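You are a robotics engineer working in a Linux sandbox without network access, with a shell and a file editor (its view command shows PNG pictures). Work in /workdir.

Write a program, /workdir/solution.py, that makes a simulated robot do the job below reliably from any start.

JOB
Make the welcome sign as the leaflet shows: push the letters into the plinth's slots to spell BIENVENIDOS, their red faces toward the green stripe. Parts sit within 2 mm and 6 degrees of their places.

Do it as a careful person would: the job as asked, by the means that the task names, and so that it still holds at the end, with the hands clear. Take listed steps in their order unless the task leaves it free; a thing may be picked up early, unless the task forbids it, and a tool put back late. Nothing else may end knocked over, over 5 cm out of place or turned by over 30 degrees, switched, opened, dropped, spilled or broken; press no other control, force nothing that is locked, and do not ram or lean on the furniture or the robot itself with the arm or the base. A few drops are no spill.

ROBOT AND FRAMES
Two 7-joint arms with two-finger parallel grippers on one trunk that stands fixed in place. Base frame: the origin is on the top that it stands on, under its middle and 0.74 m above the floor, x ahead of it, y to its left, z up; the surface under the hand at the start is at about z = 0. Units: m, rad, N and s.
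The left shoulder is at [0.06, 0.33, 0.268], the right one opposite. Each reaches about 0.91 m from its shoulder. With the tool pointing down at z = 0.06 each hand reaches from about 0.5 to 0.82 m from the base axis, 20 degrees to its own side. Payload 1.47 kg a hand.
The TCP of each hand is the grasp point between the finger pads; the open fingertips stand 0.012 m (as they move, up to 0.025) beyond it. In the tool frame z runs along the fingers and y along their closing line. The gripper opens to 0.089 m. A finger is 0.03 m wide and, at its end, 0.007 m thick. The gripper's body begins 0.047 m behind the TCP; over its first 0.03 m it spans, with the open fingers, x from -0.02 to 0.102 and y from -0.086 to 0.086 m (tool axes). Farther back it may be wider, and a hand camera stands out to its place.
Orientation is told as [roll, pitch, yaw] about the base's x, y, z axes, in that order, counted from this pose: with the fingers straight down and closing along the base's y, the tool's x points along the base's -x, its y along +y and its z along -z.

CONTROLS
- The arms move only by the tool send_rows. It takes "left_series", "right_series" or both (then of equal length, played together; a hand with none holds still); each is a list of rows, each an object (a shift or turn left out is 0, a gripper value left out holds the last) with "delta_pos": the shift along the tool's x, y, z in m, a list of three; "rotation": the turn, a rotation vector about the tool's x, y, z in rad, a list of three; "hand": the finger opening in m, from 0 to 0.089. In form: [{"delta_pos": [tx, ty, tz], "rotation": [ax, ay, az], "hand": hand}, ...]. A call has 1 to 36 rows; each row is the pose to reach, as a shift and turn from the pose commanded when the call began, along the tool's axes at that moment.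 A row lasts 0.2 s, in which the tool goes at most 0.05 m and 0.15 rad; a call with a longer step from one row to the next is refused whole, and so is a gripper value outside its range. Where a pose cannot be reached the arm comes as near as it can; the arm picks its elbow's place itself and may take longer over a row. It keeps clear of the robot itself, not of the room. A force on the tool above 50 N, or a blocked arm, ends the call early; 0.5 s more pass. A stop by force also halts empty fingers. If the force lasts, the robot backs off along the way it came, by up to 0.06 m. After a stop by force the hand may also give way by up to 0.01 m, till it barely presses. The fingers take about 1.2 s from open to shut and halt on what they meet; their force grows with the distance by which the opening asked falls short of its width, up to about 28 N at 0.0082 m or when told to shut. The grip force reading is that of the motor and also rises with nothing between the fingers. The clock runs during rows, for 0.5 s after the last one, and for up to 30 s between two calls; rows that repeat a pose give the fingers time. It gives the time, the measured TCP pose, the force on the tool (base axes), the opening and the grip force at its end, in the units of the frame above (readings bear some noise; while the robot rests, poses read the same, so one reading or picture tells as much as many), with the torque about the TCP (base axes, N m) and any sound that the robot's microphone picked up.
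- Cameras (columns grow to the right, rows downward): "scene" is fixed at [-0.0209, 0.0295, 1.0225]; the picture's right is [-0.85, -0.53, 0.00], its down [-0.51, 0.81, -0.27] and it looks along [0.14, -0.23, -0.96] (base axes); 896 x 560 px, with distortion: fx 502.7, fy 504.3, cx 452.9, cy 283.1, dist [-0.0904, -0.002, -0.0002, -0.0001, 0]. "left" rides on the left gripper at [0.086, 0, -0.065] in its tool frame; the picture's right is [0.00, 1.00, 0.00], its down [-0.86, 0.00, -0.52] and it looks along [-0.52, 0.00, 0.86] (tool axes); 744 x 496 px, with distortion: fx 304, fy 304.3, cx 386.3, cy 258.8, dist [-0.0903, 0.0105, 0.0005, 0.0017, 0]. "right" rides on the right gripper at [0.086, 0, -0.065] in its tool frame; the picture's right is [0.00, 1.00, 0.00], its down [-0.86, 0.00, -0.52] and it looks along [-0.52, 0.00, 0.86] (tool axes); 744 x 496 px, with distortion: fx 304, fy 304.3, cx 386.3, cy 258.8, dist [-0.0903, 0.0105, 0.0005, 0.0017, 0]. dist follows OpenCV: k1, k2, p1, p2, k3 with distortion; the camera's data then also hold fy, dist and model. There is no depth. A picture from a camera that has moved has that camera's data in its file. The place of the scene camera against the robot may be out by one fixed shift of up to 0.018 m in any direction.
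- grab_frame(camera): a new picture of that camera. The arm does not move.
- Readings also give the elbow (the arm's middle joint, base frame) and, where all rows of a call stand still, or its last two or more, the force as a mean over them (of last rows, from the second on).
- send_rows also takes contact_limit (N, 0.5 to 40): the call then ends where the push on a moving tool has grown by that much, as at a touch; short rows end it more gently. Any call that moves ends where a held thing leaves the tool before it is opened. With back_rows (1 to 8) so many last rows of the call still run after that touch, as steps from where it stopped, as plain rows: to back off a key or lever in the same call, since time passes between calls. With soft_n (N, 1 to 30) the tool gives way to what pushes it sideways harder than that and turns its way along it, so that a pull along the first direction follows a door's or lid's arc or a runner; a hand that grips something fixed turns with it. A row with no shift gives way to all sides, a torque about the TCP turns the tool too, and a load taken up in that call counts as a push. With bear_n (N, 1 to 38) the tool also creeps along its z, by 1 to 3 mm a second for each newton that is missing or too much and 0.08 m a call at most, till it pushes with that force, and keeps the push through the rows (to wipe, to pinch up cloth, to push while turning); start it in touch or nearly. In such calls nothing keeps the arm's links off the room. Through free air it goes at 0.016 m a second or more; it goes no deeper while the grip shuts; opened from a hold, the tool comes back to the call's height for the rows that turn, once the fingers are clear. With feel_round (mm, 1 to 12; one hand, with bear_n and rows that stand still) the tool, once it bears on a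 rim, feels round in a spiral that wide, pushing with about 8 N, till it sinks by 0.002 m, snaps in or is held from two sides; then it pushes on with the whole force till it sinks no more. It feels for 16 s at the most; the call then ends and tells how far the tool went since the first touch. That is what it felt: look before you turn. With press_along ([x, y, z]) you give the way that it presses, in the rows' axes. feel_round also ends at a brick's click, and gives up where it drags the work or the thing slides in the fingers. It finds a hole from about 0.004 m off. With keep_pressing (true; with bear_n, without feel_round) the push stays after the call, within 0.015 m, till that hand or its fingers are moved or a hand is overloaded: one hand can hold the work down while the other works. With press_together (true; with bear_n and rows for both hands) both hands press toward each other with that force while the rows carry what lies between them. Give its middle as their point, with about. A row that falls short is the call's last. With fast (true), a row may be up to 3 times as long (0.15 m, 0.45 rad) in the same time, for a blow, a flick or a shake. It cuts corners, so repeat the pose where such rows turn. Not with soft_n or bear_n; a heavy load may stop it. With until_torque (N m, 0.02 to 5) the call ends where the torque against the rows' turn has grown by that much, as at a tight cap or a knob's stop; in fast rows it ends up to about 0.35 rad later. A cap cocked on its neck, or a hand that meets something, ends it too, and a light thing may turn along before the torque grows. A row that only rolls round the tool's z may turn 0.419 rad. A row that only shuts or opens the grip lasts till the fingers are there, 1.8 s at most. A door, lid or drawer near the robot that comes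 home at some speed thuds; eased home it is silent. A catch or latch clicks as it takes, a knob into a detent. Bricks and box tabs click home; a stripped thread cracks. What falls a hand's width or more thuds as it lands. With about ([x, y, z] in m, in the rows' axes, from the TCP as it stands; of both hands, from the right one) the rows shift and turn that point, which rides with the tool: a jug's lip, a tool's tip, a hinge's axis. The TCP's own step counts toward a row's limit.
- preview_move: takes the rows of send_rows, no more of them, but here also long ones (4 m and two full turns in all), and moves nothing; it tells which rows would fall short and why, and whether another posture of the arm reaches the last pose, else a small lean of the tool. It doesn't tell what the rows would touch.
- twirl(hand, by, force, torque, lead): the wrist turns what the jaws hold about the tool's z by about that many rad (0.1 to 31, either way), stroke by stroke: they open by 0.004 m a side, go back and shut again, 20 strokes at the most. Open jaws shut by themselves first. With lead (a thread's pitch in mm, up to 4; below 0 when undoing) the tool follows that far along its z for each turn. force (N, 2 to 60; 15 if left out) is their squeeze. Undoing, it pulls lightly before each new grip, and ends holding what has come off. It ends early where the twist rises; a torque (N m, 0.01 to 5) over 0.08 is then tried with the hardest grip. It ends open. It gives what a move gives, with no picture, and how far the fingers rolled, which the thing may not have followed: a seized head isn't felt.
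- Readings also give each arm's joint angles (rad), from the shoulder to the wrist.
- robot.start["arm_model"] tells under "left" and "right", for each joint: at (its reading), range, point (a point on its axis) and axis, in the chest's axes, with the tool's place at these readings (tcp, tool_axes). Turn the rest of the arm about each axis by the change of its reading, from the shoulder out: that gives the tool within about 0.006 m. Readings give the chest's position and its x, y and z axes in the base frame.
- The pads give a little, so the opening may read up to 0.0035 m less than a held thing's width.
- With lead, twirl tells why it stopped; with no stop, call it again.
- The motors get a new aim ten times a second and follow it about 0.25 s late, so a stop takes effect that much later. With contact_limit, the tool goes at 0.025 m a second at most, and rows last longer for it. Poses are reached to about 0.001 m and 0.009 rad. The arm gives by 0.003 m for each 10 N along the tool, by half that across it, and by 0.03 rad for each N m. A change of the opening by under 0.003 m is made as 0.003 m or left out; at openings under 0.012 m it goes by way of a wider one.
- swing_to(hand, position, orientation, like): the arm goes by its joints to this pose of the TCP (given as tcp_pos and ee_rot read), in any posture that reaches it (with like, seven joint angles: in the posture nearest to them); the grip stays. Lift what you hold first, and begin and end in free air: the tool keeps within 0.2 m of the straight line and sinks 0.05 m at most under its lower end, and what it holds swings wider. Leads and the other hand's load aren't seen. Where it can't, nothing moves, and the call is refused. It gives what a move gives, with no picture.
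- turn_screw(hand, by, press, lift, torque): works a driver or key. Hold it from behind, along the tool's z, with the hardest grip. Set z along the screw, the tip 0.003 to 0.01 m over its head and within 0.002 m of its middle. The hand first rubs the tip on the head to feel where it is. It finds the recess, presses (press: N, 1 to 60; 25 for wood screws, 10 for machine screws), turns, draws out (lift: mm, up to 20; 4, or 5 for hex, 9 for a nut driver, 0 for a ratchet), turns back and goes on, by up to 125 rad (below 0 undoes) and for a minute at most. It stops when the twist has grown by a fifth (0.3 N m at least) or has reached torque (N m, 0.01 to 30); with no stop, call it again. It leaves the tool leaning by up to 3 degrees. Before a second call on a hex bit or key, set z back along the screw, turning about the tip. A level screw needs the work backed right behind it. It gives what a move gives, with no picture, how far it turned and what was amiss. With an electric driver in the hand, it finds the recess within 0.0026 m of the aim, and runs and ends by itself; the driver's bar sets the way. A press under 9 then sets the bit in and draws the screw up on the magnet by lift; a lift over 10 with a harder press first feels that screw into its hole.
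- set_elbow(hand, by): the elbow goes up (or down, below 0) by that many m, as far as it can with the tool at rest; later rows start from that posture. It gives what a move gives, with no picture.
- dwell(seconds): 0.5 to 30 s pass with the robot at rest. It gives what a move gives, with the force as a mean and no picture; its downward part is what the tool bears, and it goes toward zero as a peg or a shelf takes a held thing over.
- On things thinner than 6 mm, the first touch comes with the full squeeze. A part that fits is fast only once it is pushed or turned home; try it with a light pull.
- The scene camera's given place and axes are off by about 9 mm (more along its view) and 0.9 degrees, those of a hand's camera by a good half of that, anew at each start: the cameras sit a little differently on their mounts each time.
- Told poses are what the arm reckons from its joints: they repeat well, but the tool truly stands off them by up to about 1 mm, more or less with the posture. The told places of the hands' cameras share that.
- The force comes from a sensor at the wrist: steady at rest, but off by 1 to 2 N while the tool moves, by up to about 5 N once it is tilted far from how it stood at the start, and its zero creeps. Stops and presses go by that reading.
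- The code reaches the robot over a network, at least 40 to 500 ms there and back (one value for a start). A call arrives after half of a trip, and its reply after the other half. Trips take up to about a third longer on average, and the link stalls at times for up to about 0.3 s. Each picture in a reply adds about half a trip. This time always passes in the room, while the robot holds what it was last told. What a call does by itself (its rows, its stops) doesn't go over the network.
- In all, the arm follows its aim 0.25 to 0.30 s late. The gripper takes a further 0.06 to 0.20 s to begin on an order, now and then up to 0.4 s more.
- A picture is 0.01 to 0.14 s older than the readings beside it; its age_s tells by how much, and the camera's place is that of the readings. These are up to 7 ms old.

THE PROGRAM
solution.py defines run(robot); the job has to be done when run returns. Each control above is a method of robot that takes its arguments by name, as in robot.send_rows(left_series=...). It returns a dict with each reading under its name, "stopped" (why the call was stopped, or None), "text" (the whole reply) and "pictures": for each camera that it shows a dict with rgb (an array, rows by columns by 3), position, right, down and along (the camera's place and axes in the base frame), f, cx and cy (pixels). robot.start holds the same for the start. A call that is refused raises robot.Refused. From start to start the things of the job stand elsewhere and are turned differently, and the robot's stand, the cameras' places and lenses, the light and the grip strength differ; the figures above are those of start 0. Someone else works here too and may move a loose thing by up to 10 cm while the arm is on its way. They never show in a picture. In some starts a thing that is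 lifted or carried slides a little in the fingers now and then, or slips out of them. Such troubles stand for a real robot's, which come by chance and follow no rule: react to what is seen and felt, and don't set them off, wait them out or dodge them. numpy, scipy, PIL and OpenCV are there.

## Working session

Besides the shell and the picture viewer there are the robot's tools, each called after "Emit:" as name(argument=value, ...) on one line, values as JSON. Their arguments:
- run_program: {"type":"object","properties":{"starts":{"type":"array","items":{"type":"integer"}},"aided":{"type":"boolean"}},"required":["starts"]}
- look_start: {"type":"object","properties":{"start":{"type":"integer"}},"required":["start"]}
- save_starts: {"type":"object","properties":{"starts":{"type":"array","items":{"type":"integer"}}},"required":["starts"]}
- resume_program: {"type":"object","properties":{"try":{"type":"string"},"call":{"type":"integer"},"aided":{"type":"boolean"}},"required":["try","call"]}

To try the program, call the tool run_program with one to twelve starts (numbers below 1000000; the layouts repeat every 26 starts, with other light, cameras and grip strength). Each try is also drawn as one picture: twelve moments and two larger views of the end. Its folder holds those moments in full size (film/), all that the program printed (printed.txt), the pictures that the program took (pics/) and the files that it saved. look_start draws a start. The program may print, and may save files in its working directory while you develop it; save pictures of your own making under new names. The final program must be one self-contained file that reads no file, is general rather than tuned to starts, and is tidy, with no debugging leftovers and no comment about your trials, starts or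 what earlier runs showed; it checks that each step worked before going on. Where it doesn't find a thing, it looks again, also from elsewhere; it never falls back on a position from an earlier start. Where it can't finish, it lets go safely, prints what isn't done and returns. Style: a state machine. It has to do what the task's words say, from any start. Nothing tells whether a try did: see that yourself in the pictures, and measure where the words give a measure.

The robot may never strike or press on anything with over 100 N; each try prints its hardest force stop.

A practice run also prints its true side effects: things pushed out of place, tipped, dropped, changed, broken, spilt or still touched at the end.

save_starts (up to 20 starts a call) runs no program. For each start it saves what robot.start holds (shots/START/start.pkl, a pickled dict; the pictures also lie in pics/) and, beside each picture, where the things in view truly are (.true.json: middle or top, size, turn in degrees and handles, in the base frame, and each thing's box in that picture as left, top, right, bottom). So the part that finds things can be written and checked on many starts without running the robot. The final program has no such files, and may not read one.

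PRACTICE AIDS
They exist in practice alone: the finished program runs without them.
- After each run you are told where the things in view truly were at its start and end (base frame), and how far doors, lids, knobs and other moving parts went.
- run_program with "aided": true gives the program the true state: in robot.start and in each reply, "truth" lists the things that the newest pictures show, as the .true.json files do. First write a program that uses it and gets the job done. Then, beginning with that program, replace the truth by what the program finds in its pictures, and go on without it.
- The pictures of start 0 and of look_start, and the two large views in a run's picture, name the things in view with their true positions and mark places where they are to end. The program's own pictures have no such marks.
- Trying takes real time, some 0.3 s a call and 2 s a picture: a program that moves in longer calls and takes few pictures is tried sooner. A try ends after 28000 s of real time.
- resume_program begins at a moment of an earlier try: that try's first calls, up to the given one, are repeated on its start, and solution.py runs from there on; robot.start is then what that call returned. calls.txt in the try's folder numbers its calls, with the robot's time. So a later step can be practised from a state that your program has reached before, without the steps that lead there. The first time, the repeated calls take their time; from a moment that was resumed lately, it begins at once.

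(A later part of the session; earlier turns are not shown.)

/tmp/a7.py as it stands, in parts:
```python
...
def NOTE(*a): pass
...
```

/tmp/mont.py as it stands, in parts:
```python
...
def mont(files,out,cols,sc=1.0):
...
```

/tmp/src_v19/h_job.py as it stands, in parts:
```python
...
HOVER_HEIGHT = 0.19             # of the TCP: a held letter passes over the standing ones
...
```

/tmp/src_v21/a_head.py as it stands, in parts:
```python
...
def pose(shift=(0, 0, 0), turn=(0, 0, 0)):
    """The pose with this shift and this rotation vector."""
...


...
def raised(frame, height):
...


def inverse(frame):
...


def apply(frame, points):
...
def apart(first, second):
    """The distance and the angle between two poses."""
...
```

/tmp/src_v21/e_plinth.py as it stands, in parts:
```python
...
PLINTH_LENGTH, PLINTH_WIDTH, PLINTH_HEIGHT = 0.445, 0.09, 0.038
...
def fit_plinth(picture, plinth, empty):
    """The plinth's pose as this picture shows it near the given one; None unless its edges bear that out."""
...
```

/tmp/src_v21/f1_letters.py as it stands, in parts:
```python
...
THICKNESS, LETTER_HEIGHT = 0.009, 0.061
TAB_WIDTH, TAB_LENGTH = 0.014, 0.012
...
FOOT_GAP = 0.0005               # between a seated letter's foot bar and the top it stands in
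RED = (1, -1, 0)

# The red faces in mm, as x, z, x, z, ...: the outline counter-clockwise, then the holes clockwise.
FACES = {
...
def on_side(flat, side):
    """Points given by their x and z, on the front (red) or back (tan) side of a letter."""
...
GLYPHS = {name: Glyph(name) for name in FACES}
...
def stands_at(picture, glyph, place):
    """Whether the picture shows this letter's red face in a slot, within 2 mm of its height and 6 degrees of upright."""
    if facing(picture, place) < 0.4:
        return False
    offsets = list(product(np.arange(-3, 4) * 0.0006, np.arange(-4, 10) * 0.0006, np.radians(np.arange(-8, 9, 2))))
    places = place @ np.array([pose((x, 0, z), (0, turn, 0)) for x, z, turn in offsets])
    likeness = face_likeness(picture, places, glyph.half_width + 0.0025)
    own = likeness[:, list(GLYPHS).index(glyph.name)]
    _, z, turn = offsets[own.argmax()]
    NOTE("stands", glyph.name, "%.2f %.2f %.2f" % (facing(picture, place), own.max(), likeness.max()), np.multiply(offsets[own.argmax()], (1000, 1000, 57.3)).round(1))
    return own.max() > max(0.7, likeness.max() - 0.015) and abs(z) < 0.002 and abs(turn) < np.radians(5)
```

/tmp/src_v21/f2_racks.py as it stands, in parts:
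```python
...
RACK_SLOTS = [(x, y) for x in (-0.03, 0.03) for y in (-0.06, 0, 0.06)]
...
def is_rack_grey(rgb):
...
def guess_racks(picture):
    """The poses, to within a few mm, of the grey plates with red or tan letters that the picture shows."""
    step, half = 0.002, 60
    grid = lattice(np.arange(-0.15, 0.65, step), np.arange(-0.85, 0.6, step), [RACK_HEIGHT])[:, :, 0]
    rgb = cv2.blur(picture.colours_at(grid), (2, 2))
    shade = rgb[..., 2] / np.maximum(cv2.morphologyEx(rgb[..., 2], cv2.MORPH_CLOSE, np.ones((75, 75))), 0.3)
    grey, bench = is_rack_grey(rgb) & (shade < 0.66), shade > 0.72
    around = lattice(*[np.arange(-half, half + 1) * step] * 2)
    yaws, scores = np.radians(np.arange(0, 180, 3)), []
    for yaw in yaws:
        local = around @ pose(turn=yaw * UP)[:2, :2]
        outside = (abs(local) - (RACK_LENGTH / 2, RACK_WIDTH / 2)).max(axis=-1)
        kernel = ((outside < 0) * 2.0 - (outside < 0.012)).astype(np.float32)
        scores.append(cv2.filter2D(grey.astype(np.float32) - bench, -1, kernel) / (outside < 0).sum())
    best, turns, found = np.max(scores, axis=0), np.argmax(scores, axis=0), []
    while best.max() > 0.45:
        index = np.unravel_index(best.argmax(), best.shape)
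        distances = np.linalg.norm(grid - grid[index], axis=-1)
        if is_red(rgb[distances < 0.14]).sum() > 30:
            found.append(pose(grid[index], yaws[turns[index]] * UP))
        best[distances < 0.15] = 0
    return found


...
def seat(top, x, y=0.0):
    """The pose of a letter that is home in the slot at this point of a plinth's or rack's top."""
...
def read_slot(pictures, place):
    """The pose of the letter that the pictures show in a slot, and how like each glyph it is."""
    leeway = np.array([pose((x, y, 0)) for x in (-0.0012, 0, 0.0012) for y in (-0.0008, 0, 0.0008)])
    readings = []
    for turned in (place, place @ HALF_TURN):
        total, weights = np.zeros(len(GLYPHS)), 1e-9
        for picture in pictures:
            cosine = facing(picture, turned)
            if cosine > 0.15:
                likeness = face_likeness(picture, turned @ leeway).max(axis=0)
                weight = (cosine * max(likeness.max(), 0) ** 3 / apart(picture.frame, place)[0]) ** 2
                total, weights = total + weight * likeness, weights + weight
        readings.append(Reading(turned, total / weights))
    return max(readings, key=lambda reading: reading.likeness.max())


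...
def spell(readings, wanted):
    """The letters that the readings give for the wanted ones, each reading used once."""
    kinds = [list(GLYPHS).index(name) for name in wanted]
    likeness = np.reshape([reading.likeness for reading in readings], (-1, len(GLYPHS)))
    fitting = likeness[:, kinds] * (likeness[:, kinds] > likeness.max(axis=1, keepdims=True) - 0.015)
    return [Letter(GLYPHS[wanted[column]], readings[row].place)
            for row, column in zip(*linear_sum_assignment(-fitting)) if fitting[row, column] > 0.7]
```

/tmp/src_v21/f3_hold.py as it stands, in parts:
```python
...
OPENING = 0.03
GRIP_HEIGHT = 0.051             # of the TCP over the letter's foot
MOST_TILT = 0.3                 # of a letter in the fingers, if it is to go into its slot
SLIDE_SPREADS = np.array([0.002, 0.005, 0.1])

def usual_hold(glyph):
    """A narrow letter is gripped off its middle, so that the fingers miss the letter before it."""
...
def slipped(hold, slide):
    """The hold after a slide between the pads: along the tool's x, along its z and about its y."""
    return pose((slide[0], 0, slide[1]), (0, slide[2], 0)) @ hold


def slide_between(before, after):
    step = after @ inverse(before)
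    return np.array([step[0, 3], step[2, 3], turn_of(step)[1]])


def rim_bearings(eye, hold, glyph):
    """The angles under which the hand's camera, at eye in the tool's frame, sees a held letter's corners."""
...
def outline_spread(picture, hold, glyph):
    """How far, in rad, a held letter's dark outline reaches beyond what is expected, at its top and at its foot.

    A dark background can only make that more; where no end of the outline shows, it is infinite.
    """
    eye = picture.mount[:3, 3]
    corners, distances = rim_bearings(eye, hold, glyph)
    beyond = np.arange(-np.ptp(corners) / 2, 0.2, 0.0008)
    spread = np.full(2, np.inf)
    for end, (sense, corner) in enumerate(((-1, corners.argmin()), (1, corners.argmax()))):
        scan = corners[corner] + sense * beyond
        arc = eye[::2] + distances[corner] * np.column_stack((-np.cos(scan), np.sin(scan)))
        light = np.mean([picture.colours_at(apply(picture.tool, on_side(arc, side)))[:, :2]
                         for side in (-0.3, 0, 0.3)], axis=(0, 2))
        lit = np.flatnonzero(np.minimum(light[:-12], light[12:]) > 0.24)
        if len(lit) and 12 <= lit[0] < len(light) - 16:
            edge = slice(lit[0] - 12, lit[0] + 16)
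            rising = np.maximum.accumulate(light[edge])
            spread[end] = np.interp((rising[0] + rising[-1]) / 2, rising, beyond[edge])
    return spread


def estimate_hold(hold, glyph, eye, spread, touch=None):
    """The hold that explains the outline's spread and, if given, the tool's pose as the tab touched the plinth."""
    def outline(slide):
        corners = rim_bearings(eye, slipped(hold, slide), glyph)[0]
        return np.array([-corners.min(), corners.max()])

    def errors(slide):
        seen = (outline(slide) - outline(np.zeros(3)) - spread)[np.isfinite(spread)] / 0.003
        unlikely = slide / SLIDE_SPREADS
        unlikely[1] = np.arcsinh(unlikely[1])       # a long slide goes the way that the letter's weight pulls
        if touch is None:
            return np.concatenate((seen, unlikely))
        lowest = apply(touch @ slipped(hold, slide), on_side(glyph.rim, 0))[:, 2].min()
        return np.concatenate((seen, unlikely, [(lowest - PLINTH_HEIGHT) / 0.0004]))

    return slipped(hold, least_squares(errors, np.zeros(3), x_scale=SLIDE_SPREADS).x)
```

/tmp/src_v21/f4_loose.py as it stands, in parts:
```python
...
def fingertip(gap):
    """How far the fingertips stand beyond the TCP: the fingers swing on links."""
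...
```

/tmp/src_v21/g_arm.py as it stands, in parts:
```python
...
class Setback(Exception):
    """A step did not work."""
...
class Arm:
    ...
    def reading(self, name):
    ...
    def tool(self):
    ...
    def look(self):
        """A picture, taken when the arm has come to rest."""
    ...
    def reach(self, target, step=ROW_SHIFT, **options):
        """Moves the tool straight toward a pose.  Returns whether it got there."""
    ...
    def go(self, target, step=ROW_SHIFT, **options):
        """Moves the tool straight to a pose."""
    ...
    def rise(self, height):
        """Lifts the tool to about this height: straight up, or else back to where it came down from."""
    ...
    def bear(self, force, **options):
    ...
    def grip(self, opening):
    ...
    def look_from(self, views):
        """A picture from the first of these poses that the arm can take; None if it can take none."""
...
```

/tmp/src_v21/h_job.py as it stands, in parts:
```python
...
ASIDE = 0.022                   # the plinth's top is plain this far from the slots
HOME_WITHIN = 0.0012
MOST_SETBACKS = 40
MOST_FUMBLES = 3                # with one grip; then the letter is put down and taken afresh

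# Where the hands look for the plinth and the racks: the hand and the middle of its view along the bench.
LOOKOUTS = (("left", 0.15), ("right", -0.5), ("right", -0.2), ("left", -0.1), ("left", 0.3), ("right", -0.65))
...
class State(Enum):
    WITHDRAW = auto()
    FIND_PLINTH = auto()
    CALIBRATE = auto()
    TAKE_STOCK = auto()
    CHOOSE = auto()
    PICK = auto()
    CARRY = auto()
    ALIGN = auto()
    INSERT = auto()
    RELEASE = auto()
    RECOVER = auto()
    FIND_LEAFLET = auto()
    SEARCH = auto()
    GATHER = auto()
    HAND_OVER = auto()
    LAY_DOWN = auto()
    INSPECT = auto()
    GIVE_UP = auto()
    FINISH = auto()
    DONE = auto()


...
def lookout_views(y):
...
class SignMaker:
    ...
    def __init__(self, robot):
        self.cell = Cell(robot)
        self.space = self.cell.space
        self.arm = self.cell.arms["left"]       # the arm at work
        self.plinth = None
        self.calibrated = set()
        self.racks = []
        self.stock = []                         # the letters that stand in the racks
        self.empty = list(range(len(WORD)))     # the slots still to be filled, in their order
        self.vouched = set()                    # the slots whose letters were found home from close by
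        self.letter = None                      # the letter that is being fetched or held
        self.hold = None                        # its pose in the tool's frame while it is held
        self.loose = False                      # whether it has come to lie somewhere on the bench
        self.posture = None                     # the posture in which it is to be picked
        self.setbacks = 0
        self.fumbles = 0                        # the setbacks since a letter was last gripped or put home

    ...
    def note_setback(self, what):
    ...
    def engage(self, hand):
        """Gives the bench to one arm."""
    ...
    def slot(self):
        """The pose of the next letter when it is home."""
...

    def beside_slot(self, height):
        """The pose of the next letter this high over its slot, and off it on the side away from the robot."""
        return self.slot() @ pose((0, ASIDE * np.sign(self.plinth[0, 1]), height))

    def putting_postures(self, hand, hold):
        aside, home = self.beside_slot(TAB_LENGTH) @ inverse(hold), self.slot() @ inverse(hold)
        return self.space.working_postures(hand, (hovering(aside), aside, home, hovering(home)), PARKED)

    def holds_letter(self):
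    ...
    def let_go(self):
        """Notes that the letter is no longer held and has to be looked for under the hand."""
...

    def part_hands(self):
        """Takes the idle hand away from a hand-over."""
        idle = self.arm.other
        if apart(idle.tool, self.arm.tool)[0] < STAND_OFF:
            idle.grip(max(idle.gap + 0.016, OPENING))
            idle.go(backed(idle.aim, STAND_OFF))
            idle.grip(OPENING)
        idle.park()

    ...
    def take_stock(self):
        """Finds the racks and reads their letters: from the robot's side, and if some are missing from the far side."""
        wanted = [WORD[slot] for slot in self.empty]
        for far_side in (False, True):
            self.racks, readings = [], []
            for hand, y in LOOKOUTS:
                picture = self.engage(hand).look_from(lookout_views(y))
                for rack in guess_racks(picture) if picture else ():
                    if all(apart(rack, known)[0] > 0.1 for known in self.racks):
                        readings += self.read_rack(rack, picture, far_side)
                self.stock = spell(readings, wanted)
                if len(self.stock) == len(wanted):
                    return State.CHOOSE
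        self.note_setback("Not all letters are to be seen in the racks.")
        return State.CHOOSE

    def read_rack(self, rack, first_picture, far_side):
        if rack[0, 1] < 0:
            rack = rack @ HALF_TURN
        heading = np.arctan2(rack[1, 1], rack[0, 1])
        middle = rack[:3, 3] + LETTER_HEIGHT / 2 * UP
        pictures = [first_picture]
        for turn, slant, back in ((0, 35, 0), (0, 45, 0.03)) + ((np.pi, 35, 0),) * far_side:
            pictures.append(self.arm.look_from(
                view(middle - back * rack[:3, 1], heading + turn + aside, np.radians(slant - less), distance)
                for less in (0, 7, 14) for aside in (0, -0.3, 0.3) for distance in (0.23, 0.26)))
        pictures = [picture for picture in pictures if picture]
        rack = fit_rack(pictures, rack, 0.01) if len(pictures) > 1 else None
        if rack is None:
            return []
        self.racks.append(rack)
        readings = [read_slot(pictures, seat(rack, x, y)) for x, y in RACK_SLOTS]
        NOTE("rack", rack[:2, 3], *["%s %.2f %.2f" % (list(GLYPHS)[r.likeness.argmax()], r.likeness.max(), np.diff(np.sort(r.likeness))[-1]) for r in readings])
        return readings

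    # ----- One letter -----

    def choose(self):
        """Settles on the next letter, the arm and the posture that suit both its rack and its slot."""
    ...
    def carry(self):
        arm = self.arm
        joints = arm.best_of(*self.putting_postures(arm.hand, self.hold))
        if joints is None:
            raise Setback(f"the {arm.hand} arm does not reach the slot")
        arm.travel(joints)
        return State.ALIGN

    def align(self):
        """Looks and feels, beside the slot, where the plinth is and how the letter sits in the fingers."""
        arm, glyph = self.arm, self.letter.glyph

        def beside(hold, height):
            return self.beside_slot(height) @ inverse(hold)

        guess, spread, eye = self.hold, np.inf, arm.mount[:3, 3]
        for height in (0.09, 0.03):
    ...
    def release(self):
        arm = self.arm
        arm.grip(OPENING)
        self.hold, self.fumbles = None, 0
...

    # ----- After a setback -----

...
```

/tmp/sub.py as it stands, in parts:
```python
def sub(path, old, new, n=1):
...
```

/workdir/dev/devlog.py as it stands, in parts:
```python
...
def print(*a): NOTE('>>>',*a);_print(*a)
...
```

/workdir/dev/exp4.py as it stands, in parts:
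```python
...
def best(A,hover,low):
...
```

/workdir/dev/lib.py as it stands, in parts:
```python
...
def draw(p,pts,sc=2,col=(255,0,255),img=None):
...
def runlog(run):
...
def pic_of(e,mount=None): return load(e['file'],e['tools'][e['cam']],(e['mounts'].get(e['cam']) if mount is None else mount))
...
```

```bash
cd /workdir/dev; python3 - <<'E'
exec(open('/tmp/sub.py').read())
# racks
sub('f2_racks.py','''    shade = rgb[..., 2] / np.maximum(cv2.morphologyEx(rgb[..., 2], cv2.MORPH_CLOSE, np.ones((75, 75))), 0.3)
    grey, bench = is_rack_grey(rgb) & (shade < 0.66), shade > 0.72
''','''    light, blueness = rgb.max(axis=-1), rgb[..., 2] / (rgb[..., 0] + 1e-6)
    shade = light / np.clip(cv2.morphologyEx(light, cv2.MORPH_CLOSE, np.ones((101, 101))), 0.3, 1)
    grey = is_rack_grey(rgb) & (shade > 0.3) & (shade < np.where(blueness > 1.06, 0.8, 0.55))
    bench = ~grey & (shade > np.where(blueness > 1, 0.7, 0.6))
''')
sub('f2_racks.py','while best.max() > 0.45:','while best.max() > 0.5:')
sub('h_job.py','''            self.racks, readings = [], []
            for hand, y in LOOKOUTS:
                picture = self.engage(hand).look_from(lookout_views(y))
                for rack in guess_racks(picture) if picture else ():
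                    if all(apart(rack, known)[0] > 0.1 for known in self.racks):
                        readings += self.read_rack(rack, picture, far_side)
''','''            readings = []
            for hand, y in LOOKOUTS:
                picture = self.engage(hand).look_from(lookout_views(y))
                for rack in guess_racks(picture) if picture else ():
                    if all(apart(rack, reading.place)[0] > 0.06 for reading in readings):
                        readings += self.read_rack(rack, picture, far_side)
''')
sub('h_job.py','''        self.racks.append(rack)
        readings = [read_slot(pictures, seat(rack, x, y)) for x, y in RACK_SLOTS]
''','''        readings = [read_slot(pictures, seat(rack, x, y)) for x, y in RACK_SLOTS]
''')
sub('h_job.py','''for r in readings])
        return readings
''','''for r in readings])
        if max(reading.likeness.max() for reading in readings) < LEGIBLE:
            return []
        self.racks = [known for known in self.racks if apart(known, rack)[0] > 0.1] + [rack]
        return readings
''')
sub('h_job.py','''    def read_rack(self, rack, first_picture, far_side):
''','''    def read_rack(self, rack, first_picture, far_side):
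        """The readings of a rack's slots from closer by; none if it is no rack with letters."""
''')
sub('f2_racks.py','if fitting[row, column] > 0.7]','if fitting[row, column] > LEGIBLE]')
sub('f1_letters.py','own.max() > max(0.7,','own.max() > max(LEGIBLE,')
sub('f1_letters.py','RED = (1, -1, 0)\n','RED = (1, -1, 0)\nLEGIBLE = 0.7                   # the least likeness to a glyph that counts\n')

# hold
sub('f3_hold.py','SLIDE_SPREADS = np.array([0.002, 0.005, 0.1])','PIVOT = 0.02                    # beyond the TCP: a pushed letter turns between the fingertips\nSLIDE_SPREADS = np.array([0.0012, 0.005, 0.025])')
sub('f3_hold.py','''    return pose((slide[0], 0, slide[1]), (0, slide[2], 0)) @ hold
''','''    return pose((slide[0], 0, slide[1] + PIVOT), (0, slide[2], 0)) @ raised(hold, -PIVOT)
''')
sub('f3_hold.py','''    step = after @ inverse(before)
''','''    step = raised(after, -PIVOT) @ inverse(raised(before, -PIVOT))
''')
sub('f3_hold.py','''    A dark background can only make that more; where no end of the outline shows, it is infinite.
''','''    Where an end of the outline does not show against its background, that is infinite.
''')
sub('f3_hold.py','''        seen = (outline(slide) - outline(np.zeros(3)) - spread)[np.isfinite(spread)] / 0.003
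        unlikely = slide / SLIDE_SPREADS
        unlikely[1] = np.arcsinh(unlikely[1])       # a long slide goes the way that the letter's weight pulls
        if touch is None:
            return np.concatenate((seen, unlikely))
        lowest = apply(touch @ slipped(hold, slide), on_side(glyph.rim, 0))[:, 2].min()
        return np.concatenate((seen, unlikely, [(lowest - PLINTH_HEIGHT) / 0.0004]))

    return slipped(hold, least_squares(errors, np.zeros(3), x_scale=SLIDE_SPREADS).x)
''','''        top, foot = np.where(np.isfinite(spread), outline(slide) - outline(np.zeros(3)) - spread, 0) / (0.005, 0.003)
        along, down, turn = slide / SLIDE_SPREADS
        found = [foot, along, *np.arcsinh((top, down, turn))]       # these three are at times far off
        if touch is not None:
            lowest = apply(touch @ slipped(hold, slide), on_side(glyph.rim, 0))[:, 2].min()
            found.append((lowest - PLINTH_HEIGHT) / 0.0004)
        return found

    fits = [least_squares(errors, (0, sag, 0), x_scale=SLIDE_SPREADS) for sag in (0.0, 0.02)]
    return slipped(hold, min(fits, key=lambda result: result.cost).x)
''')
s=open('src/h_job.py').read()
a=s.index('    def align(self):');b=s.index('    # ----- After a setback')
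s=s[:a]+'''    def plinth_picture(self):
        """A picture from where the hand is, by which the plinth's pose is made exact; None if it is not there."""
        picture = self.arm.look()
        seen = fit_plinth(picture, self.plinth, self.empty)
        if seen is None:
            self.note_setback("The plinth is not where it was.")
            self.arm.rise(HOVER_HEIGHT)
            return None
        self.plinth = seen
        return picture

    def approach(self):
        """Looks from over the plinth where it is and how far the letter has sagged, and goes down beside the slot."""
        self.arm.go(self.beside_slot(0.09), contact_limit=8)
        picture = self.plinth_picture()
        if picture is None:
            return State.FIND_PLINTH
        sag = slide_between(self.hold, estimate_hold(picture, self.hold, self.letter.glyph))[1]
        NOTE("spread", np.round(outline_spread(picture, self.hold, self.letter.glyph) * 125, 1), "sag", round(sag * 1000, 1))
        if not self.arm.reach(self.beside_slot(TAB_LENGTH + 0.005 + max(sag, 0)), contact_limit=4):
            self.arm.go(raised(self.arm.aim, 0.005))
        return State.GAUGE

    def gauge(self):
        """Rests the tab on the plinth beside the slot, to feel and see how the letter sits in the fingers."""
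        arm, glyph = self.arm, self.letter.glyph
        if arm.reach(self.beside_slot(TAB_LENGTH - 0.008), 0.001, contact_limit=3) or not self.holds_letter():
            raise Setback("the tab did not touch the plinth")
        picture = self.plinth_picture()
        if picture is None:
            return State.FIND_PLINTH
        NOTE("spread", np.round(outline_spread(picture, self.hold, glyph) * 125, 1))
        self.hold = estimate_hold(picture, self.hold, glyph, resting=True)
        NOTE("hold", slide_between(usual_hold(glyph), self.hold) * (1000, 1000, 57))
        if abs(slide_between(usual_hold(glyph), self.hold)[2]) > MOST_TILT:
            raise Setback(f"the {glyph.name} has turned in the fingers")
        arm.go(self.beside_slot(TAB_LENGTH + 0.008))
        return State.INSERT

    def shortfall(self):
        """How far the held letter is above home."""
        return (self.arm.tool @ self.hold)[2, 3] - self.slot()[2, 3]

    def insert(self):
        """Lowers the tab into the slot, trying a little to each side if need be, and pushes the letter home."""
        arm = self.arm
        for offset in SLOT_TRIES:
            home = self.slot() @ pose((*offset, 0)) @ inverse(self.hold)
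            arm.go(raised(home, TAB_LENGTH + 0.008))
            arm.reach(raised(home, -0.002), 0.002, contact_limit=5)
            NOTE("short", round(self.shortfall() * 1000, 1), apply(inverse(self.slot()) @ arm.tool @ self.hold, (0, 0, -0.012))[:2] * 1000)
            if self.shortfall() < TAB_LENGTH - 0.001:
                arm.bear(10, soft_n=2)
            if self.shortfall() < TAB_LENGTH - 0.003:
                break
        for force in (15, 20):
            if HOME_WITHIN < self.shortfall() < TAB_LENGTH - 0.003:
                arm.bear(force, soft_n=2)
        NOTE("seated", round(self.shortfall() * 1000, 1), apply(inverse(self.slot()) @ arm.tool @ self.hold, (0, 0, -0.006))[:2] * 1000)
        if not -2 * HOME_WITHIN < self.shortfall() < NEARLY_HOME or not self.holds_letter():
            raise Setback(f"the {self.letter.glyph.name} does not go home")
        return State.RELEASE

    def release(self):
        is_home = self.shortfall() < HOME_WITHIN
        self.arm.grip(OPENING)
        self.let_go()
        if is_home:
            self.note_home()
        self.arm.rise(HOVER_HEIGHT)
        return State.CHOOSE if is_home else State.PRESS

    def press(self):
        """Presses on the top of a letter that may not be quite home, and feels how high it stands."""
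        arm, glyph = self.arm, self.letter.glyph
        home = raised(self.slot() @ inverse(usual_hold(glyph)), LETTER_HEIGHT - GRIP_HEIGHT + fingertip(0))
        arm.grip(0.0)
        arm.go(raised(home, 0.012), contact_limit=8)
        arm.reach(raised(home, -0.003), 0.001, contact_limit=4)
        arm.bear(12)
        NOTE("pressed", (arm.tool[2, 3] - home[2, 3]) * 1000)
        if abs(arm.tool[2, 3] - home[2, 3]) > HOME_WITHIN:
            raise Setback(f"the {glyph.name} does not stand home")
        self.note_home()
        arm.rise(HOVER_HEIGHT)
        arm.grip(OPENING)
        return State.CHOOSE

'''+s[b:]
open('src/h_job.py','w').write(s)
sub('h_job.py','    ALIGN = auto()\n','    APPROACH = auto()\n    GAUGE = auto()\n')
sub('h_job.py','    RELEASE = auto()\n','    RELEASE = auto()\n    PRESS = auto()\n')
sub('h_job.py','return State.ALIGN','return State.APPROACH')
sub('h_job.py','HOME_WITHIN = 0.0012\n','''HOME_WITHIN = 0.0012
NEARLY_HOME = 0.004             # so deep in its slot, a letter stands by itself
SLOT_TRIES = np.array([(0, 0), (0, 0), (1.3, 0), (-1.3, 0), (0, 0.9), (0, -0.9)]) / 1000
''')
sub('h_job.py','''    def beside_slot(self, height):
        """The pose of the next letter this high over its slot, and off it on the side away from the robot."""
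        return self.slot() @ pose((0, ASIDE * np.sign(self.plinth[0, 1]), height))

    def putting_postures(self, hand, hold):
        aside, home = self.beside_slot(TAB_LENGTH) @ inverse(hold), self.slot() @ inverse(hold)
''','''    def beside_slot(self, height, hold=None):
        """The tool's pose with the letter this high over its slot, and off it on the side away from the robot."""
        place = self.slot() @ pose((0, ASIDE * np.sign(self.plinth[0, 1]), height))
        return place @ inverse(self.hold if hold is None else hold)

    def putting_postures(self, hand, hold):
        aside, home = self.beside_slot(TAB_LENGTH, hold), self.slot() @ inverse(hold)
''')
sub('h_job.py','''    def part_hands(self):''','''    def note_home(self):
        """Notes that the letter stands in its slot, and returns the slot's number."""
        self.loose, self.fumbles = False, 0
        return self.empty.pop(0)

    def part_hands(self):''')
sub('h_job.py','''                    self.loose = False
                    self.vouched.add(self.empty.pop(0))
''','''                    self.vouched.add(self.note_home())
''')
sub('f3_hold.py','''def estimate_hold(hold, glyph, eye, spread, touch=None):
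    """The hold that explains the outline's spread and, if given, the tool's pose as the tab touched the plinth."""
    def outline(slide):
        corners = rim_bearings(eye, slipped(hold, slide), glyph)[0]
''','''def estimate_hold(picture, hold, glyph, resting=False):
    """The hold that explains the letter's outline in a picture, and maybe that it is resting on the plinth."""
    spread = outline_spread(picture, hold, glyph)

    def outline(slide):
        corners = rim_bearings(picture.mount[:3, 3], slipped(hold, slide), glyph)[0]
''')
sub('f3_hold.py','''        if touch is not None:
            lowest = apply(touch @ slipped''','''        if resting:
            lowest = apply(picture.tool @ slipped''')
E
cd /workdir/runs/022_start116; sed -n 236,292p notes.txt | cut -c1-220; cd ../022_start118;  n=$(grep -n ">>>" notes.txt | head -1 | cut -d: -f1); sed -n "$((n-12)),$((n+90))p" notes.txt | grep -v "pic " | cut -c1-220
```

```text
   #178 305.6 send_ r [173.6 82.5 189.7] [0.2 -7.5 -141.0] F[0.6, -0.3, 0.4] g25.1   
   #179 306.7 send_ r [173.2 82.6 190.0] [0.2 -7.5 -140.9] F[0.3, -0.1, 0.0] g30.5   
== FIND_LEAFLET
   #180 308.9 swing r [150.2 75.8 214.5] [1.1 -1.8 -88.6] F[0.4, 0.0, 0.3] g30.5 q[0.3,-0.3,1.0,2.2,0.3,1.1,-0.4]  
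   #181 311.0 swing r [254.5 -91.9 198.2] [-0.2 0.0 -68.8] F[0.4, 0.0, 0.0] g30.5 q[-0.0,-0.8,0.8,2.6,0.6,1.2,-1.6]  
   #182 312.4 swing r [329.1 -119.6 339.6] [0.3 -34.9 -30.0] F[0.4, -0.2, 0.2] g30.5 q[0.0,-0.9,0.7,2.4,-0.0,1.2,-2.0]  
   #184 pic right
   #185 315.4 swing r [223.4 -140.9 207.0] [-1.2 -9.6 -13.6] F[0.3, -0.1, 0.2] g30.5 q[0.4,-1.0,0.5,2.8,0.3,1.2,-2.3]  
   #186 317.5 swing r [150.2 -176.2 211.9] [-10.8 -14.6 27.6] F[0.4, -0.1, 0.1] g30.5 q[1.5,-1.2,-0.0,2.9,-0.3,1.5,-2.1]  
   #187 319.2 swing r [313.5 -180.5 339.3] [0.3 -34.7 0.1] F[0.1, 0.0, -0.1] g30.5 q[2.2,-1.4,-0.5,2.6,-1.1,2.0,-1.5]  
   #189 pic right
   #190 322.8 swing r [149.8 -193.8 200.1] [-0.3 2.4 -67.2] F[0.5, 0.1, 0.2] g30.5 q[1.6,-1.4,-0.4,2.9,-0.4,1.6,-0.5]  
   #191 326.1 swing r [235.6 -359.4 210.3] [0.7 0.0 82.5] F[0.2, 0.0, 0.2] g30.5 q[0.1,-1.2,-0.2,2.9,-0.2,1.4,1.7]  
   #192 328.0 swing r [329.4 -241.8 339.0] [0.3 -35.0 29.9] F[0.0, -0.1, 0.3] g30.5 q[0.1,-1.2,0.0,2.8,0.3,1.0,2.7]  
   #194 pic right
leaflet 415 [-0.23   0.122]
== SEARCH
   #195 332.2 swing r [210.1 -106.5 192.1] [0.8 -7.8 83.9] F[0.5, -0.2, 0.5] g30.5 q[0.6,-0.8,0.3,2.8,0.4,1.1,2.3]  
   #196 338.6 swing r [177.0 84.0 215.4] [0.1 0.1 30.4] F[0.4, -0.1, 0.0] g30.5 q[0.0,-0.3,1.2,2.2,0.4,1.1,-2.7]  
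   #198 pic right
   #199 342.0 swing r [106.2 137.7 184.8] [13.5 45.0 -24.2] F[0.5, -0.1, 0.0] g30.5 q[0.1,-0.1,1.1,2.4,1.2,0.9,-2.3]  
   #200 345.3 swing r [150.2 62.3 217.9] [-5.4 -1.8 -141.9] F[0.2, 0.2, -0.3] g30.5 q[0.3,0.7,1.5,1.8,2.4,-1.3,-1.8]  
   #201 346.5 swing r [158.7 73.4 215.4] [0.1 -0.1 -149.6] F[0.3, -0.1, 0.1] g30.5 q[0.5,0.6,1.2,1.7,2.5,-1.3,-1.8]  
   #203 pic right
rough [0.146  0.0565 0.005 ] [0.1486 0.0625 0.0264] (np.float64(770.8012301781062), np.float64(0.052931958400224535))
   #204 350.5 swing r [157.3 67.8 176.9] [0.2 -14.9 -150.0] F[0.5, -0.1, -0.4] g30.5 q[0.5,0.8,1.1,1.6,2.6,-1.4,-1.9]  
   #206 pic right
   #207 353.5 swing r [150.0 -5.4 202.5] [-1.0 -4.0 -123.7] F[0.4, 0.1, 0.4] g30.5 q[0.1,0.7,1.6,2.0,2.5,-1.3,-2.1]  
   #208 356.3 swing r [198.0 250.3 187.4] [-1.0 42.3 -74.6] F[0.4, 0.0, 0.0] g30.5 q[0.4,0.3,0.9,2.2,0.8,0.2,-1.3]  
   #209 358.3 swing r [180.1 62.6 195.9] [2.5 -21.3 -32.5] F[0.4, -0.1, 0.0] g30.5 q[0.6,-0.1,0.8,2.2,-0.3,1.1,-1.0]  
   #210 359.2 swing r [139.4 67.6 176.3] [-0.1 -14.9 -29.9] F[0.7, -0.3, 0.3] g30.5 q[0.6,-0.1,0.8,2.3,-0.2,1.1,-1.1]  
   #212 pic right
   #213 363.3 swing r [219.7 32.3 197.5] [-3.7 5.3 -137.4] F[0.4, -0.2, 0.3] g30.5 q[0.9,-0.3,0.2,2.5,0.1,0.9,0.3]  
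   #214 366.7 swing r [148.3 52.1 176.5] [0.0 -15.2 90.1] F[0.3, -0.1, 0.3] g30.5 q[0.9,-0.4,0.4,2.6,0.4,0.6,2.6]  
   #216 pic right
close 3 [0.1468 0.0609 0.0173] (np.float64(1155.3437311071941), np.float64(0.048787936250760555)) [1.   0.03 0.02]
== GATHER
   vs truth None tilt 89
gather right LAY_DOWN (0.020999999999999998, 0.009, array([-0.0208,  0.0228, -0.9995]), np.float64(0.011076580328847584)) [-6.0355  0.      1.8502] [-0.9997 -0.     -0.0245]
   #217 376.1 swing r [149.7 138.5 217.3] [-0.2 -2.3 125.4] F[0.4, 0.0, 0.5] g30.5 q[-0.3,-0.4,1.6,2.0,0.4,1.1,2.0]  
   #218 378.2 swing r [164.3 75.5 190.3] [-1.8 0.1 -137.8] F[0.9, -0.1, 0.2] g30.5 q[-0.4,0.7,1.8,2.3,-0.7,1.2,1.1]  
   #219 379.4 send_ r [164.3 75.4 190.1] [-1.8 0.1 -137.9] F[0.6, -0.2, 0.1] g21.3   
   #220 385.0 send_ r [163.8 75.3 64.0] [-1.8 0.0 -137.9] F[0.8, -0.1, 0.5] g21.3  cont=8 
   #221 387.2 send_ r [164.2 75.4 34.9] [-1.8 0.1 -137.9] F[0.4, -0.1, 0.4] g21.3  cont=4 
   #222 388.5 send_ r [163.6 75.9 34.6] [-1.8 0.1 -137.8] F[0.8, 0.0, 0.4] g9.2   
   #223 390.3 send_ r [164.4 74.8 64.5] [-1.8 0.1 -137.8] F[0.7, -0.1, 0.0] g9.2   
   #224 391.9 send_ r [164.4 75.0 190.2] [-1.8 0.1 -137.8] F[0.6, -0.1, -0.2] g9.2   
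== LAY_DOWN
>>> The E has to be put down and gripped afresh.
>>> LAY_DOWN: there is no free place on the bench
== RECOVER
   #225 393.1 send_ r [164.5 75.0 190.1] [-1.8 0.1 -137.8] F[0.8, -0.1, -0.2] g9.2   
== LAY_DOWN
>>> The E has to be put down and gripped afresh.
>>> LAY_DOWN: there is no free place on the bench
== RECOVER
   #226 394.2 send_ r [164.5 75.1 190.1] [-1.8 0.1 -137.8] F[0.8, -0.3, 0.0] g9.2   
== PICK
   #329 526.1 swing r [150.1 -462.7 234.4] [6.6 -13.9 44.3] F[0.1, -0.2, -0.3] g30.4 q[-1.7,-1.1,0.3,2.7,0.4,1.7,0.8]  
   #330 528.5 swing r [192.4 -457.5 252.6] [7.5 -6.6 179.6] F[-0.3, -0.3, 0.3] g30.4 q[-0.6,-1.1,0.1,2.8,-0.1,1.5,-0.6]  
   #331 530.6 swing r [358.3 -118.8 200.3] [-15.4 -8.7 -60.6] F[0.1, -0.3, 0.4] g30.4 q[-0.7,-0.3,1.3,2.2,0.2,1.3,-1.6]  
   #332 532.8 swing r [114.7 150.2 190.0] [-0.2 0.1 89.9] F[0.7, -0.5, 0.0] g30.4 q[0.1,0.7,1.6,2.0,-0.7,1.2,-2.7]  
fit_rack 166 [0.0002 0.0006 0.0028]
   #335 535.9 send_ r [115.8 149.8 110.2] [-0.2 0.1 89.8] F[0.0, -0.6, 0.4] g30.4   
   #336 538.0 send_ r [115.4 149.9 70.0] [-0.2 0.1 89.8] F[0.2, 0.0, 0.0] g30.4  cont=8 
   #337 539.4 send_ r [115.2 149.9 69.8] [-0.2 0.2 89.8] F[0.5, -0.5, 0.0] g9.0   
   #338 541.0 send_ r [115.7 149.8 90.3] [-0.2 0.1 89.8] F[0.0, -0.2, 0.3] g9.0   
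   #339 542.4 send_ r [115.4 149.3 190.9] [-0.2 0.1 89.8] F[0.3, -0.4, -0.1] g0.0   the held thing left the tool
>>> PICK: the right hand was stopped short
== RECOVER
   #340 543.8 send_ r [115.3 149.4 190.9] [-0.2 0.1 89.8] F[0.2, -0.3, 0.1] g30.1   
   #341 544.5 send_ r [115.3 149.4 190.9] [-0.2 0.1 89.8] F[-0.1, -0.4, 0.0] g30.1   
   #342 545.3 send_ r [115.3 149.4 190.9] [-0.2 0.1 89.8] F[0.1, -0.6, -0.2] g30.1   
== FIND_LEAFLET
   #343 547.2 swing r [150.3 147.2 204.4] [0.9 -3.0 26.6] F[0.1, -0.3, 0.0] g30.1 q[0.1,0.2,1.3,2.1,-0.2,1.0,-2.0]  
   #344 548.9 swing r [377.0 -84.3 339.0] [0.2 -35.1 -30.4] F[0.3, -0.7, -0.1] g30.1 q[-0.2,-0.7,0.9,2.2,-0.0,1.1,-1.9]  
   #347 552.0 swing r [309.0 -178.3 195.7] [-9.2 -8.4 -13.1] F[0.2, -0.1, 0.5] g30.1 q[0.0,-0.7,0.6,2.7,0.2,1.1,-2.5]  
   #348 553.2 swing r [359.9 -144.8 339.2] [-0.2 -35.0 0.0] F[-0.2, -0.3, -0.2] g30.1 q[0.1,-1.0,0.5,2.6,0.1,0.9,-2.7]  
   #351 556.3 swing r [264.3 -293.2 209.6] [-0.9 0.6 -2.3] F[0.6, -0.6, 0.6] g30.1 q[0.3,-1.0,-0.1,2.8,-0.1,1.3,-2.9]  
   #352 558.0 swing r [291.0 -276.7 195.5] [2.4 -5.5 3.3] F[0.2, 0.0, -0.2] g30.1 q[1.0,-1.2,-0.7,2.8,-0.7,1.4,-2.3]  
   #353 559.3 swing r [376.5 -205.3 339.8] [0.1 -35.1 30.0] F[0.2, -0.2, 0.1] g30.1 q[1.6,-1.5,-0.6,2.6,-1.1,1.4,-2.5]  
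leaflet 408 [-0.198  0.154]
== SEARCH
   #356 564.5 swing r [244.7 -25.9 212.7] [-5.2 -7.3 59.2] F[0.0, -0.5, -0.2] g30.1 q[1.5,-0.5,-0.4,2.6,-0.4,1.0,-2.8]  
   #357 566.7 swing r [149.7 225.6 198.7] [9.3 -5.3 23.7] F[0.0, -0.4, -0.2] g30.1 q[0.7,0.3,0.7,1.9,-0.2,0.8,-2.0]  
   #358 568.2 swing r [125.1 155.2 215.4] [0.2 0.1 29.7] F[0.0, -0.5, 0.3] g30.1 q[0.2,0.3,1.4,2.0,-0.4,1.1,-2.0]  
   #361 573.3 swing r [150.5 112.9 196.9] [1.0 2.0 -99.3] F[0.0, -0.5, -0.1] g30.1 q[-0.1,0.7,1.7,2.1,-0.8,1.2,0.5]  
   #362 575.1 swing r [106.0 144.1 215.7] [0.1 0.1 -150.1] F[0.3, -0.5, -0.5] g30.1 q[0.1,0.6,1.6,2.0,-0.7,1.3,1.4]  
rough [0.0755 0.1092 0.024 ] [0.0635 0.1024 0.0047] (np.float64(1596.769918025247), np.float64(0.03812378394761092))
   #365 579.9 swing r [94.5 119.7 198.6] [-0.1 -14.9 -149.8] F[0.8, -0.4, 0.5] g30.1 q[0.1,0.7,1.6,2.0,-0.5,1.3,1.4]  
   #368 583.9 swing r [33.3 119.6 198.5] [0.0 -14.7 -30.0] F[0.0, -0.2, -0.1] g30.1 q[0.4,0.6,1.5,2.0,-0.7,1.5,-0.4]  
   #371 587.9 swing r [175.9 165.4 216.7] [1.5 -2.4 -22.6] F[0.3, -0.4, 0.3] g30.1 q[0.3,0.3,1.2,1.9,-0.4,1.1,-1.1]  
   #372 590.7 swing r [63.4 67.3 197.3] [0.0 -15.2 90.0] F[0.4, -0.7, 0.0] g30.1 q[2.1,-0.5,-0.6,2.6,-0.4,0.7,-2.9]  
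close 3 [0.0631 0.1018 0.0046] (np.float64(1799.0349840769654), np.float64(0.03738331529629439)) [0. 1. 0.]
== GATHER
   vs truth None tilt 90
gather right HAND_OVER (np.float64(0.045200000000000004), np.float64(0.0332), array([ 0., -0., -1.]), np.float64(0.006287692859886742)) [0.     0.8386 8.6733] [-0.     -0.9659  0.2588]
   #375 600.2 swing r [296.9 56.0 210.6] [-0.2 -1.8 -12.2] F[0.0, -0.2, -0.1] g30.1 q[1.3,-0.0,-0.3,2.1,-0.1,1.0,-1.9]  
   #376 602.7 swing r [150.2 91.5 212.3] [-0.6 -1.6 -93.1] F[0.1, -0.3, 0.3] g30.1 q[0.2,-0.2,1.1,2.2,0.2,1.1,-0.3]  
   #377 604.7 swing r [151.3 104.8 254.1] [-1.5 -1.2 -117.5] F[-0.2, -0.6, 0.1] g30.1 q[-0.2,0.7,1.8,2.0,-0.6,1.4,0.8]  
   #378 606.2 swing r [84.1 111.1 189.9] [0.3 -15.0 -155.3] F[0.4, -0.6, 0.4] g30.1 q[0.0,0.6,1.6,2.1,-0.4,1.2,1.4]  
   #379 607.4 send_ r [83.6 110.9 189.8] [0.2 -15.0 -155.2] F[0.3, -0.5, 0.5] g44.8   
   #380 614.0 send_ r [83.2 110.4 58.8] [0.2 -15.0 -155.2] F[0.0, -0.6, 0.3] g44.8  cont=8 
   #381 616.1 send_ r [83.3 111.3 28.1] [0.2 -15.0 -155.2] F[0.1, -0.4, 0.3] g44.8  cont=4 
   #382 617.5 send_ r [83.5 111.4 28.2] [0.2 -15.0 -155.2] F[0.1, -0.2, 0.5] g33.3   
   #383 619.1 send_ r [83.0 111.1 58.7] [0.2 -15.0 -155.2] F[0.3, -1.0, 0.2] g33.3   
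   #384 620.7 send_ r [83.4 110.9 190.4] [0.2 -15.0 -155.2] F[0.7, -0.1, -0.1] g33.3   
== HAND_OVER
   !! swing_to was refused: it found no way there; nothing moved
   #386 622.5 swing r [168.2 80.3 192.3] [3.7 -11.1 -159.8] F[0.2, -0.3, -0.5] g33.3 q[-0.2,0.1,1.4,2.1,-0.0,1.2,1.0]  
   #387 623.8 swing r [256.4 59.8 225.3] [0.3 -0.9 -164.5] F[-0.3, -0.6, -0.1] g33.3 q[-0.3,-0.4,1.3,2.1,0.4,1.2,0.5]  
   #388 626.3 swing r [249.6 -12.8 240.0] [0.1 -52.8 89.9] F[0.5, 0.4, -0.1] g33.3 q[0.6,-0.8,0.2,2.9,1.4,0.8,1.4]  
held (np.float64(-796.5583333044209), np.float64(0.4872377871181362)) [ 0.0961  3.0085 -4.2345] [ 1.8441 -0.      0.    ] [0.2497 0.015  0.2343]
>>> HAND_OVER: the S sits badly in the fingers
== RECOVER
   #391 629.1 send_ r [249.9 -12.6 240.1] [0.0 -52.7 90.1] F[0.5, 0.5, -0.2] g33.3   
== LAY_DOWN
>>> The S has to be put down and gripped afresh.
   #392 633.4 swing r [373.0 236.8 189.6] [-0.2 -15.2 95.8] F[0.1, -0.1, -0.2] g33.3 q[1.0,0.5,-0.0,1.6,0.2,0.9,2.4]  
   #393 635.0 send_ r [372.1 237.4 63.9] [0.0 -15.0 95.8] F[-0.2, -0.6, -0.2] g33.3   
   #394 638.4 send_ r [372.7 236.8 28.3] [0.0 -15.0 95.9] F[0.1, 0.1, 0.9] g33.3  cont=3 the force on the tool changed by as much as was asked
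   #395 639.2 send_ r [372.7 236.5 29.0] [0.0 -14.9 95.8] F[0.1, -0.3, 0.1] g33.3   
   #396 640.5 send_ r [372.7 236.6 29.0] [0.0 -15.0 95.8] F[0.1, -0.3, -0.1] g49.3   
   #397 642.1 send_ r [374.0 222.9 77.0] [0.0 -14.9 95.8] F[0.4, -0.3, -0.2] g49.3   
   #398 644.2 send_ r [374.0 223.9 189.2] [0.0 -15.0 95.8] F[0.5, -0.3, 0.0] g49.3   
   #399 646.2 send_ r [374.1 224.2 189.8] [0.0 -15.0 95.8] F[0.1, -0.2, 0.0] g30.4   
== FIND_LEAFLET
== SEARCH
   #400 648.0 swing r [240.7 260.5 196.2] [3.6 4.5 109.8] F[0.5, -0.5, 0.3] g30.4 q[1.1,0.7,0.3,1.2,-0.2,1.4,2.6]  
   #401 649.1 swing r [369.7 270.0 214.8] [0.0 0.1 96.0] F[0.4, -0.9, -0.5] g30.4 q[0.8,0.9,0.7,0.9,-0.5,1.5,2.8]  
   #404 652.8 swing r [149.5 199.1 199.0] [2.8 -0.6 148.5] F[0.5, -0.9, 0.2] g30.4 q[0.5,0.5,1.0,1.8,-0.4,1.2,2.2]  
   #405 654.5 swing r [332.4 -109.8 203.5] [-2.2 21.0 55.3] F[0.7, -1.3, 0.0] g30.4 q[-0.3,-0.2,1.0,2.2,0.0,1.4,2.8]  
   #406 656.7 swing r [149.7 -577.4 221.3] [5.9 16.1 9.9] F[0.4, 0.3, 0.3] g30.4 q[-1.4,-0.6,0.3,2.6,-0.1,1.3,1.9]  
   #407 659.1 swing r [144.6 -125.2 386.8] [-1.0 42.7 2.4] F[0.6, -0.7, 0.9] g30.4 q[-1.2,-1.3,0.8,1.9,0.3,2.8,2.3]  
   #408 662.4 swing r [142.7 -47.0 251.0] [11.4 -11.4 -31.9] F[0.0, -0.5, 0.0] g30.4 q[-2.9,-1.8,-0.6,2.4,-1.2,2.6,0.1]  
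   #409 664.0 swing r [205.6 161.0 197.2] [6.8 -10.5 -66.9] F[-0.2, -0.6, -0.1] g30.4 q[-2.9,-1.2,-1.4,1.7,-1.2,1.8,0.1]  
   #410 665.6 swing r [372.7 247.6 215.6] [0.1 0.1 -84.4] F[0.6, -0.7, -0.1] g30.4 q[-2.7,-1.1,-1.7,1.0,-1.1,1.7,-0.2]  
rough [0.3724 0.243  0.005 ] [0.3713 0.2591 0.0047] (np.float64(1588.0635402083), np.float64(0.06245429531076729))
   #413 671.5 swing r [343.9 280.5 197.8] [-0.1 -15.0 -38.6] F[0.2, -0.9, 0.0] g30.4 q[-2.2,-1.5,-1.0,0.7,-2.2,2.1,-1.0]  
   #416 675.1 swing r [262.6 280.2 218.8] [0.9 -0.8 31.5] F[-0.3, -0.5, -0.3] g30.4 q[-2.3,-1.7,-0.7,1.2,-2.1,2.3,-2.0]  
   #417 676.4 swing r [342.6 238.5 197.9] [0.1 -14.9 35.5] F[-0.2, -0.7, 0.3] g30.4 q[-2.7,-1.8,-0.9,1.6,-2.2,2.2,-2.1]  
   #420 680.2 swing r [137.4 -46.9 452.8] [66.9 -6.5 12.0] F[1.0, 0.6, 0.5] g30.4 q[-1.8,-1.8,0.5,2.7,-1.9,2.9,-1.2]  
   #421 682.6 swing r [115.4 -470.2 710.5] [43.6 12.6 136.2] F[0.6, -1.3, 0.7] g30.4 q[-1.2,-0.6,0.4,1.2,-0.6,2.1,-0.5]  
   #422 684.9 swing r [150.1 -528.1 212.3] [10.7 -21.7 110.8] F[0.0, -0.6, 0.7] g30.4 q[-0.8,-0.5,-0.2,2.5,-0.2,1.5,0.3]  
   #423 687.4 swing r [331.9 -218.3 200.0] [34.8 -7.0 -159.1] F[0.2, -1.4, 0.5] g30.4 q[0.1,-0.4,0.7,2.5,-0.3,1.3,0.4]  
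   #424 688.9 swing r [332.2 107.9 202.6] [2.7 2.9 -160.9] F[0.2, -0.3, 0.5] g30.4 q[0.4,0.2,0.7,1.9,-0.2,1.1,0.9]  
```

```bash
cd /workdir/runs/022_start118; grep -E "^(held|gather|close)" notes.txt | cut -c1-200 | head -24; cat > /tmp/b1.py <<'E'
exec(open('/workdir/dev/lib.py').read())
log=[e for e in runlog('022_start118') if 'n' in e]
ims=[]
for i,e in enumerate(log):
    if e['control']=='grab_frame' and e['n']>385 and e['job']['hold'] is not None and len(ims)<4:
        p=pic_of(e);j=e['job'];g=GLYPHS[j['letter']]
        im=draw(p,apply(p.tool@j['hold'],g.corners),1.2);cv2.imwrite(f'/tmp/x{len(ims)}.png',im);ims.append(f'/tmp/x{len(ims)}.png');print(e['n'])
mont(ims,'/workdir/dev/m1.png',2,1)
E
python3 /tmp/b1.py
```

```text
close 3 [0.0631 0.1018 0.0046] (np.float64(1799.0349840769654), np.float64(0.03738331529629439)) [0. 1. 0.]
gather right HAND_OVER (np.float64(0.045200000000000004), np.float64(0.0332), array([ 0., -0., -1.]), np.float64(0.006287692859886742)) [0.     0.8386 8.6733] [-0.     -0.9659  0.2588]
held (np.float64(-796.5583333044209), np.float64(0.4872377871181362)) [ 0.0961  3.0085 -4.2345] [ 1.8441 -0.      0.    ] [0.2497 0.015  0.2343]
close 3 [0.3708 0.2592 0.0046] (np.float64(1833.7276090176597), np.float64(0.043540304154240705)) [-0.  1. -0.]
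gather right HAND_OVER (np.float64(0.045200000000000004), np.float64(0.0332), array([ 0.,  0., -1.]), np.float64(0.009799994342894304)) [ 0.     -3.0276  3.    ] [ 0. -1.  0.]
held (np.float64(923.1556907625354), np.float64(0.3574760847374069)) [-0.117   5.1535 -4.8347] [ 3.4446 -0.      0.    ] [0.2501 0.0113 0.2363]
close 3 [0.37   0.1994 0.0046] (np.float64(1803.4837309893755), np.float64(0.044549196068279256)) [ 0.  1. -0.]
gather right HAND_OVER (np.float64(0.045200000000000004), np.float64(0.0332), array([-0., -0., -1.]), np.float64(0.009799994342894306)) [ 0.     -3.0276  3.    ] [-0. -1.  0.]
held (np.float64(326.8806277748297), np.float64(0.4153819778382439)) [ 0.172   3.316  -2.7784] [ 3.0928  0.     -0.    ] [0.25   0.0137 0.2367]
close 3 [0.3705 0.1992 0.0046] (np.float64(1830.29044260077), np.float64(0.04439682773254756)) [-0.  1. -0.]
gather right HAND_OVER (np.float64(0.045200000000000004), np.float64(0.0332), array([ 0.,  0., -1.]), np.float64(0.009799994342894306)) [-0.     -3.0276  3.    ] [ 0. -1.  0.]
held (np.float64(440.42970342441976), np.float64(0.39877434884973695)) [ 0.1565  3.7491 -3.0596] [ 3.3823 -0.      0.    ] [0.2498 0.0131 0.2367]
close 3 [0.3499 0.1796 0.0047] (np.float64(1816.1748634099174), np.float64(0.04113436955532559)) [0. 1. 0.]
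gather right HAND_OVER (np.float64(0.045200000000000004), np.float64(0.0332), array([-0., -0., -1.]), np.float64(0.009799994342894304)) [-0.     -3.0276  3.    ] [-0. -1. -0.]
close 3 [0.348  0.1822 0.0046] (np.float64(1776.8521559547885), np.float64(0.04710214557170981)) [-0.  1. -0.]
gather right HAND_OVER (np.float64(0.045200000000000004), np.float64(0.0332), array([ 0.,  0., -1.]), np.float64(0.0097999943428943)) [-0.     -3.0276  3.    ] [ 0. -1.  0.]
held (np.float64(789.2712941634983), np.float64(0.35990312976996136)) [-0.178   4.7647 -4.2174] [3.1729 0.     0.    ] [0.2503 0.0116 0.2369]
close 3 [0.3508 0.1795 0.0046] (np.float64(1794.720547374267), np.float64(0.04691743032341814)) [-0.  1. -0.]
gather right HAND_OVER (np.float64(0.045200000000000004), np.float64(0.0332), array([ 0.,  0., -1.]), np.float64(0.009799994342894304)) [ 0.     -3.0276  3.    ] [ 0. -1.  0.]
held (np.float64(15.747650631456452), np.float64(0.4120718290130419)) [ 0.0375  4.3947 -3.7771] [ 3.0581 -0.      0.    ] [0.2499 0.0123 0.2371]
close 3 [0.3708 0.2006 0.0046] (np.float64(1821.5776185466718), np.float64(0.04062093050681106)) [-0.  1.  0.]
gather right HAND_OVER (np.float64(0.045200000000000004), np.float64(0.0332), array([-0.,  0., -1.]), np.float64(0.009799994342894306)) [-0.     -3.0276  3.    ] [ 0. -1. -0.]
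held (np.float64(-247.22346570489958), np.float64(0.43040320487005274)) [ 0.0603  4.5165 -4.0893] [6.6849 0.     0.    ] [0.2505 0.0134 0.2355]
close 3 [0.3514 0.1802 0.0046] (np.float64(1773.7252268034867), np.float64(0.04778996858298405)) [0. 1. 0.]
390
439
485
524
```

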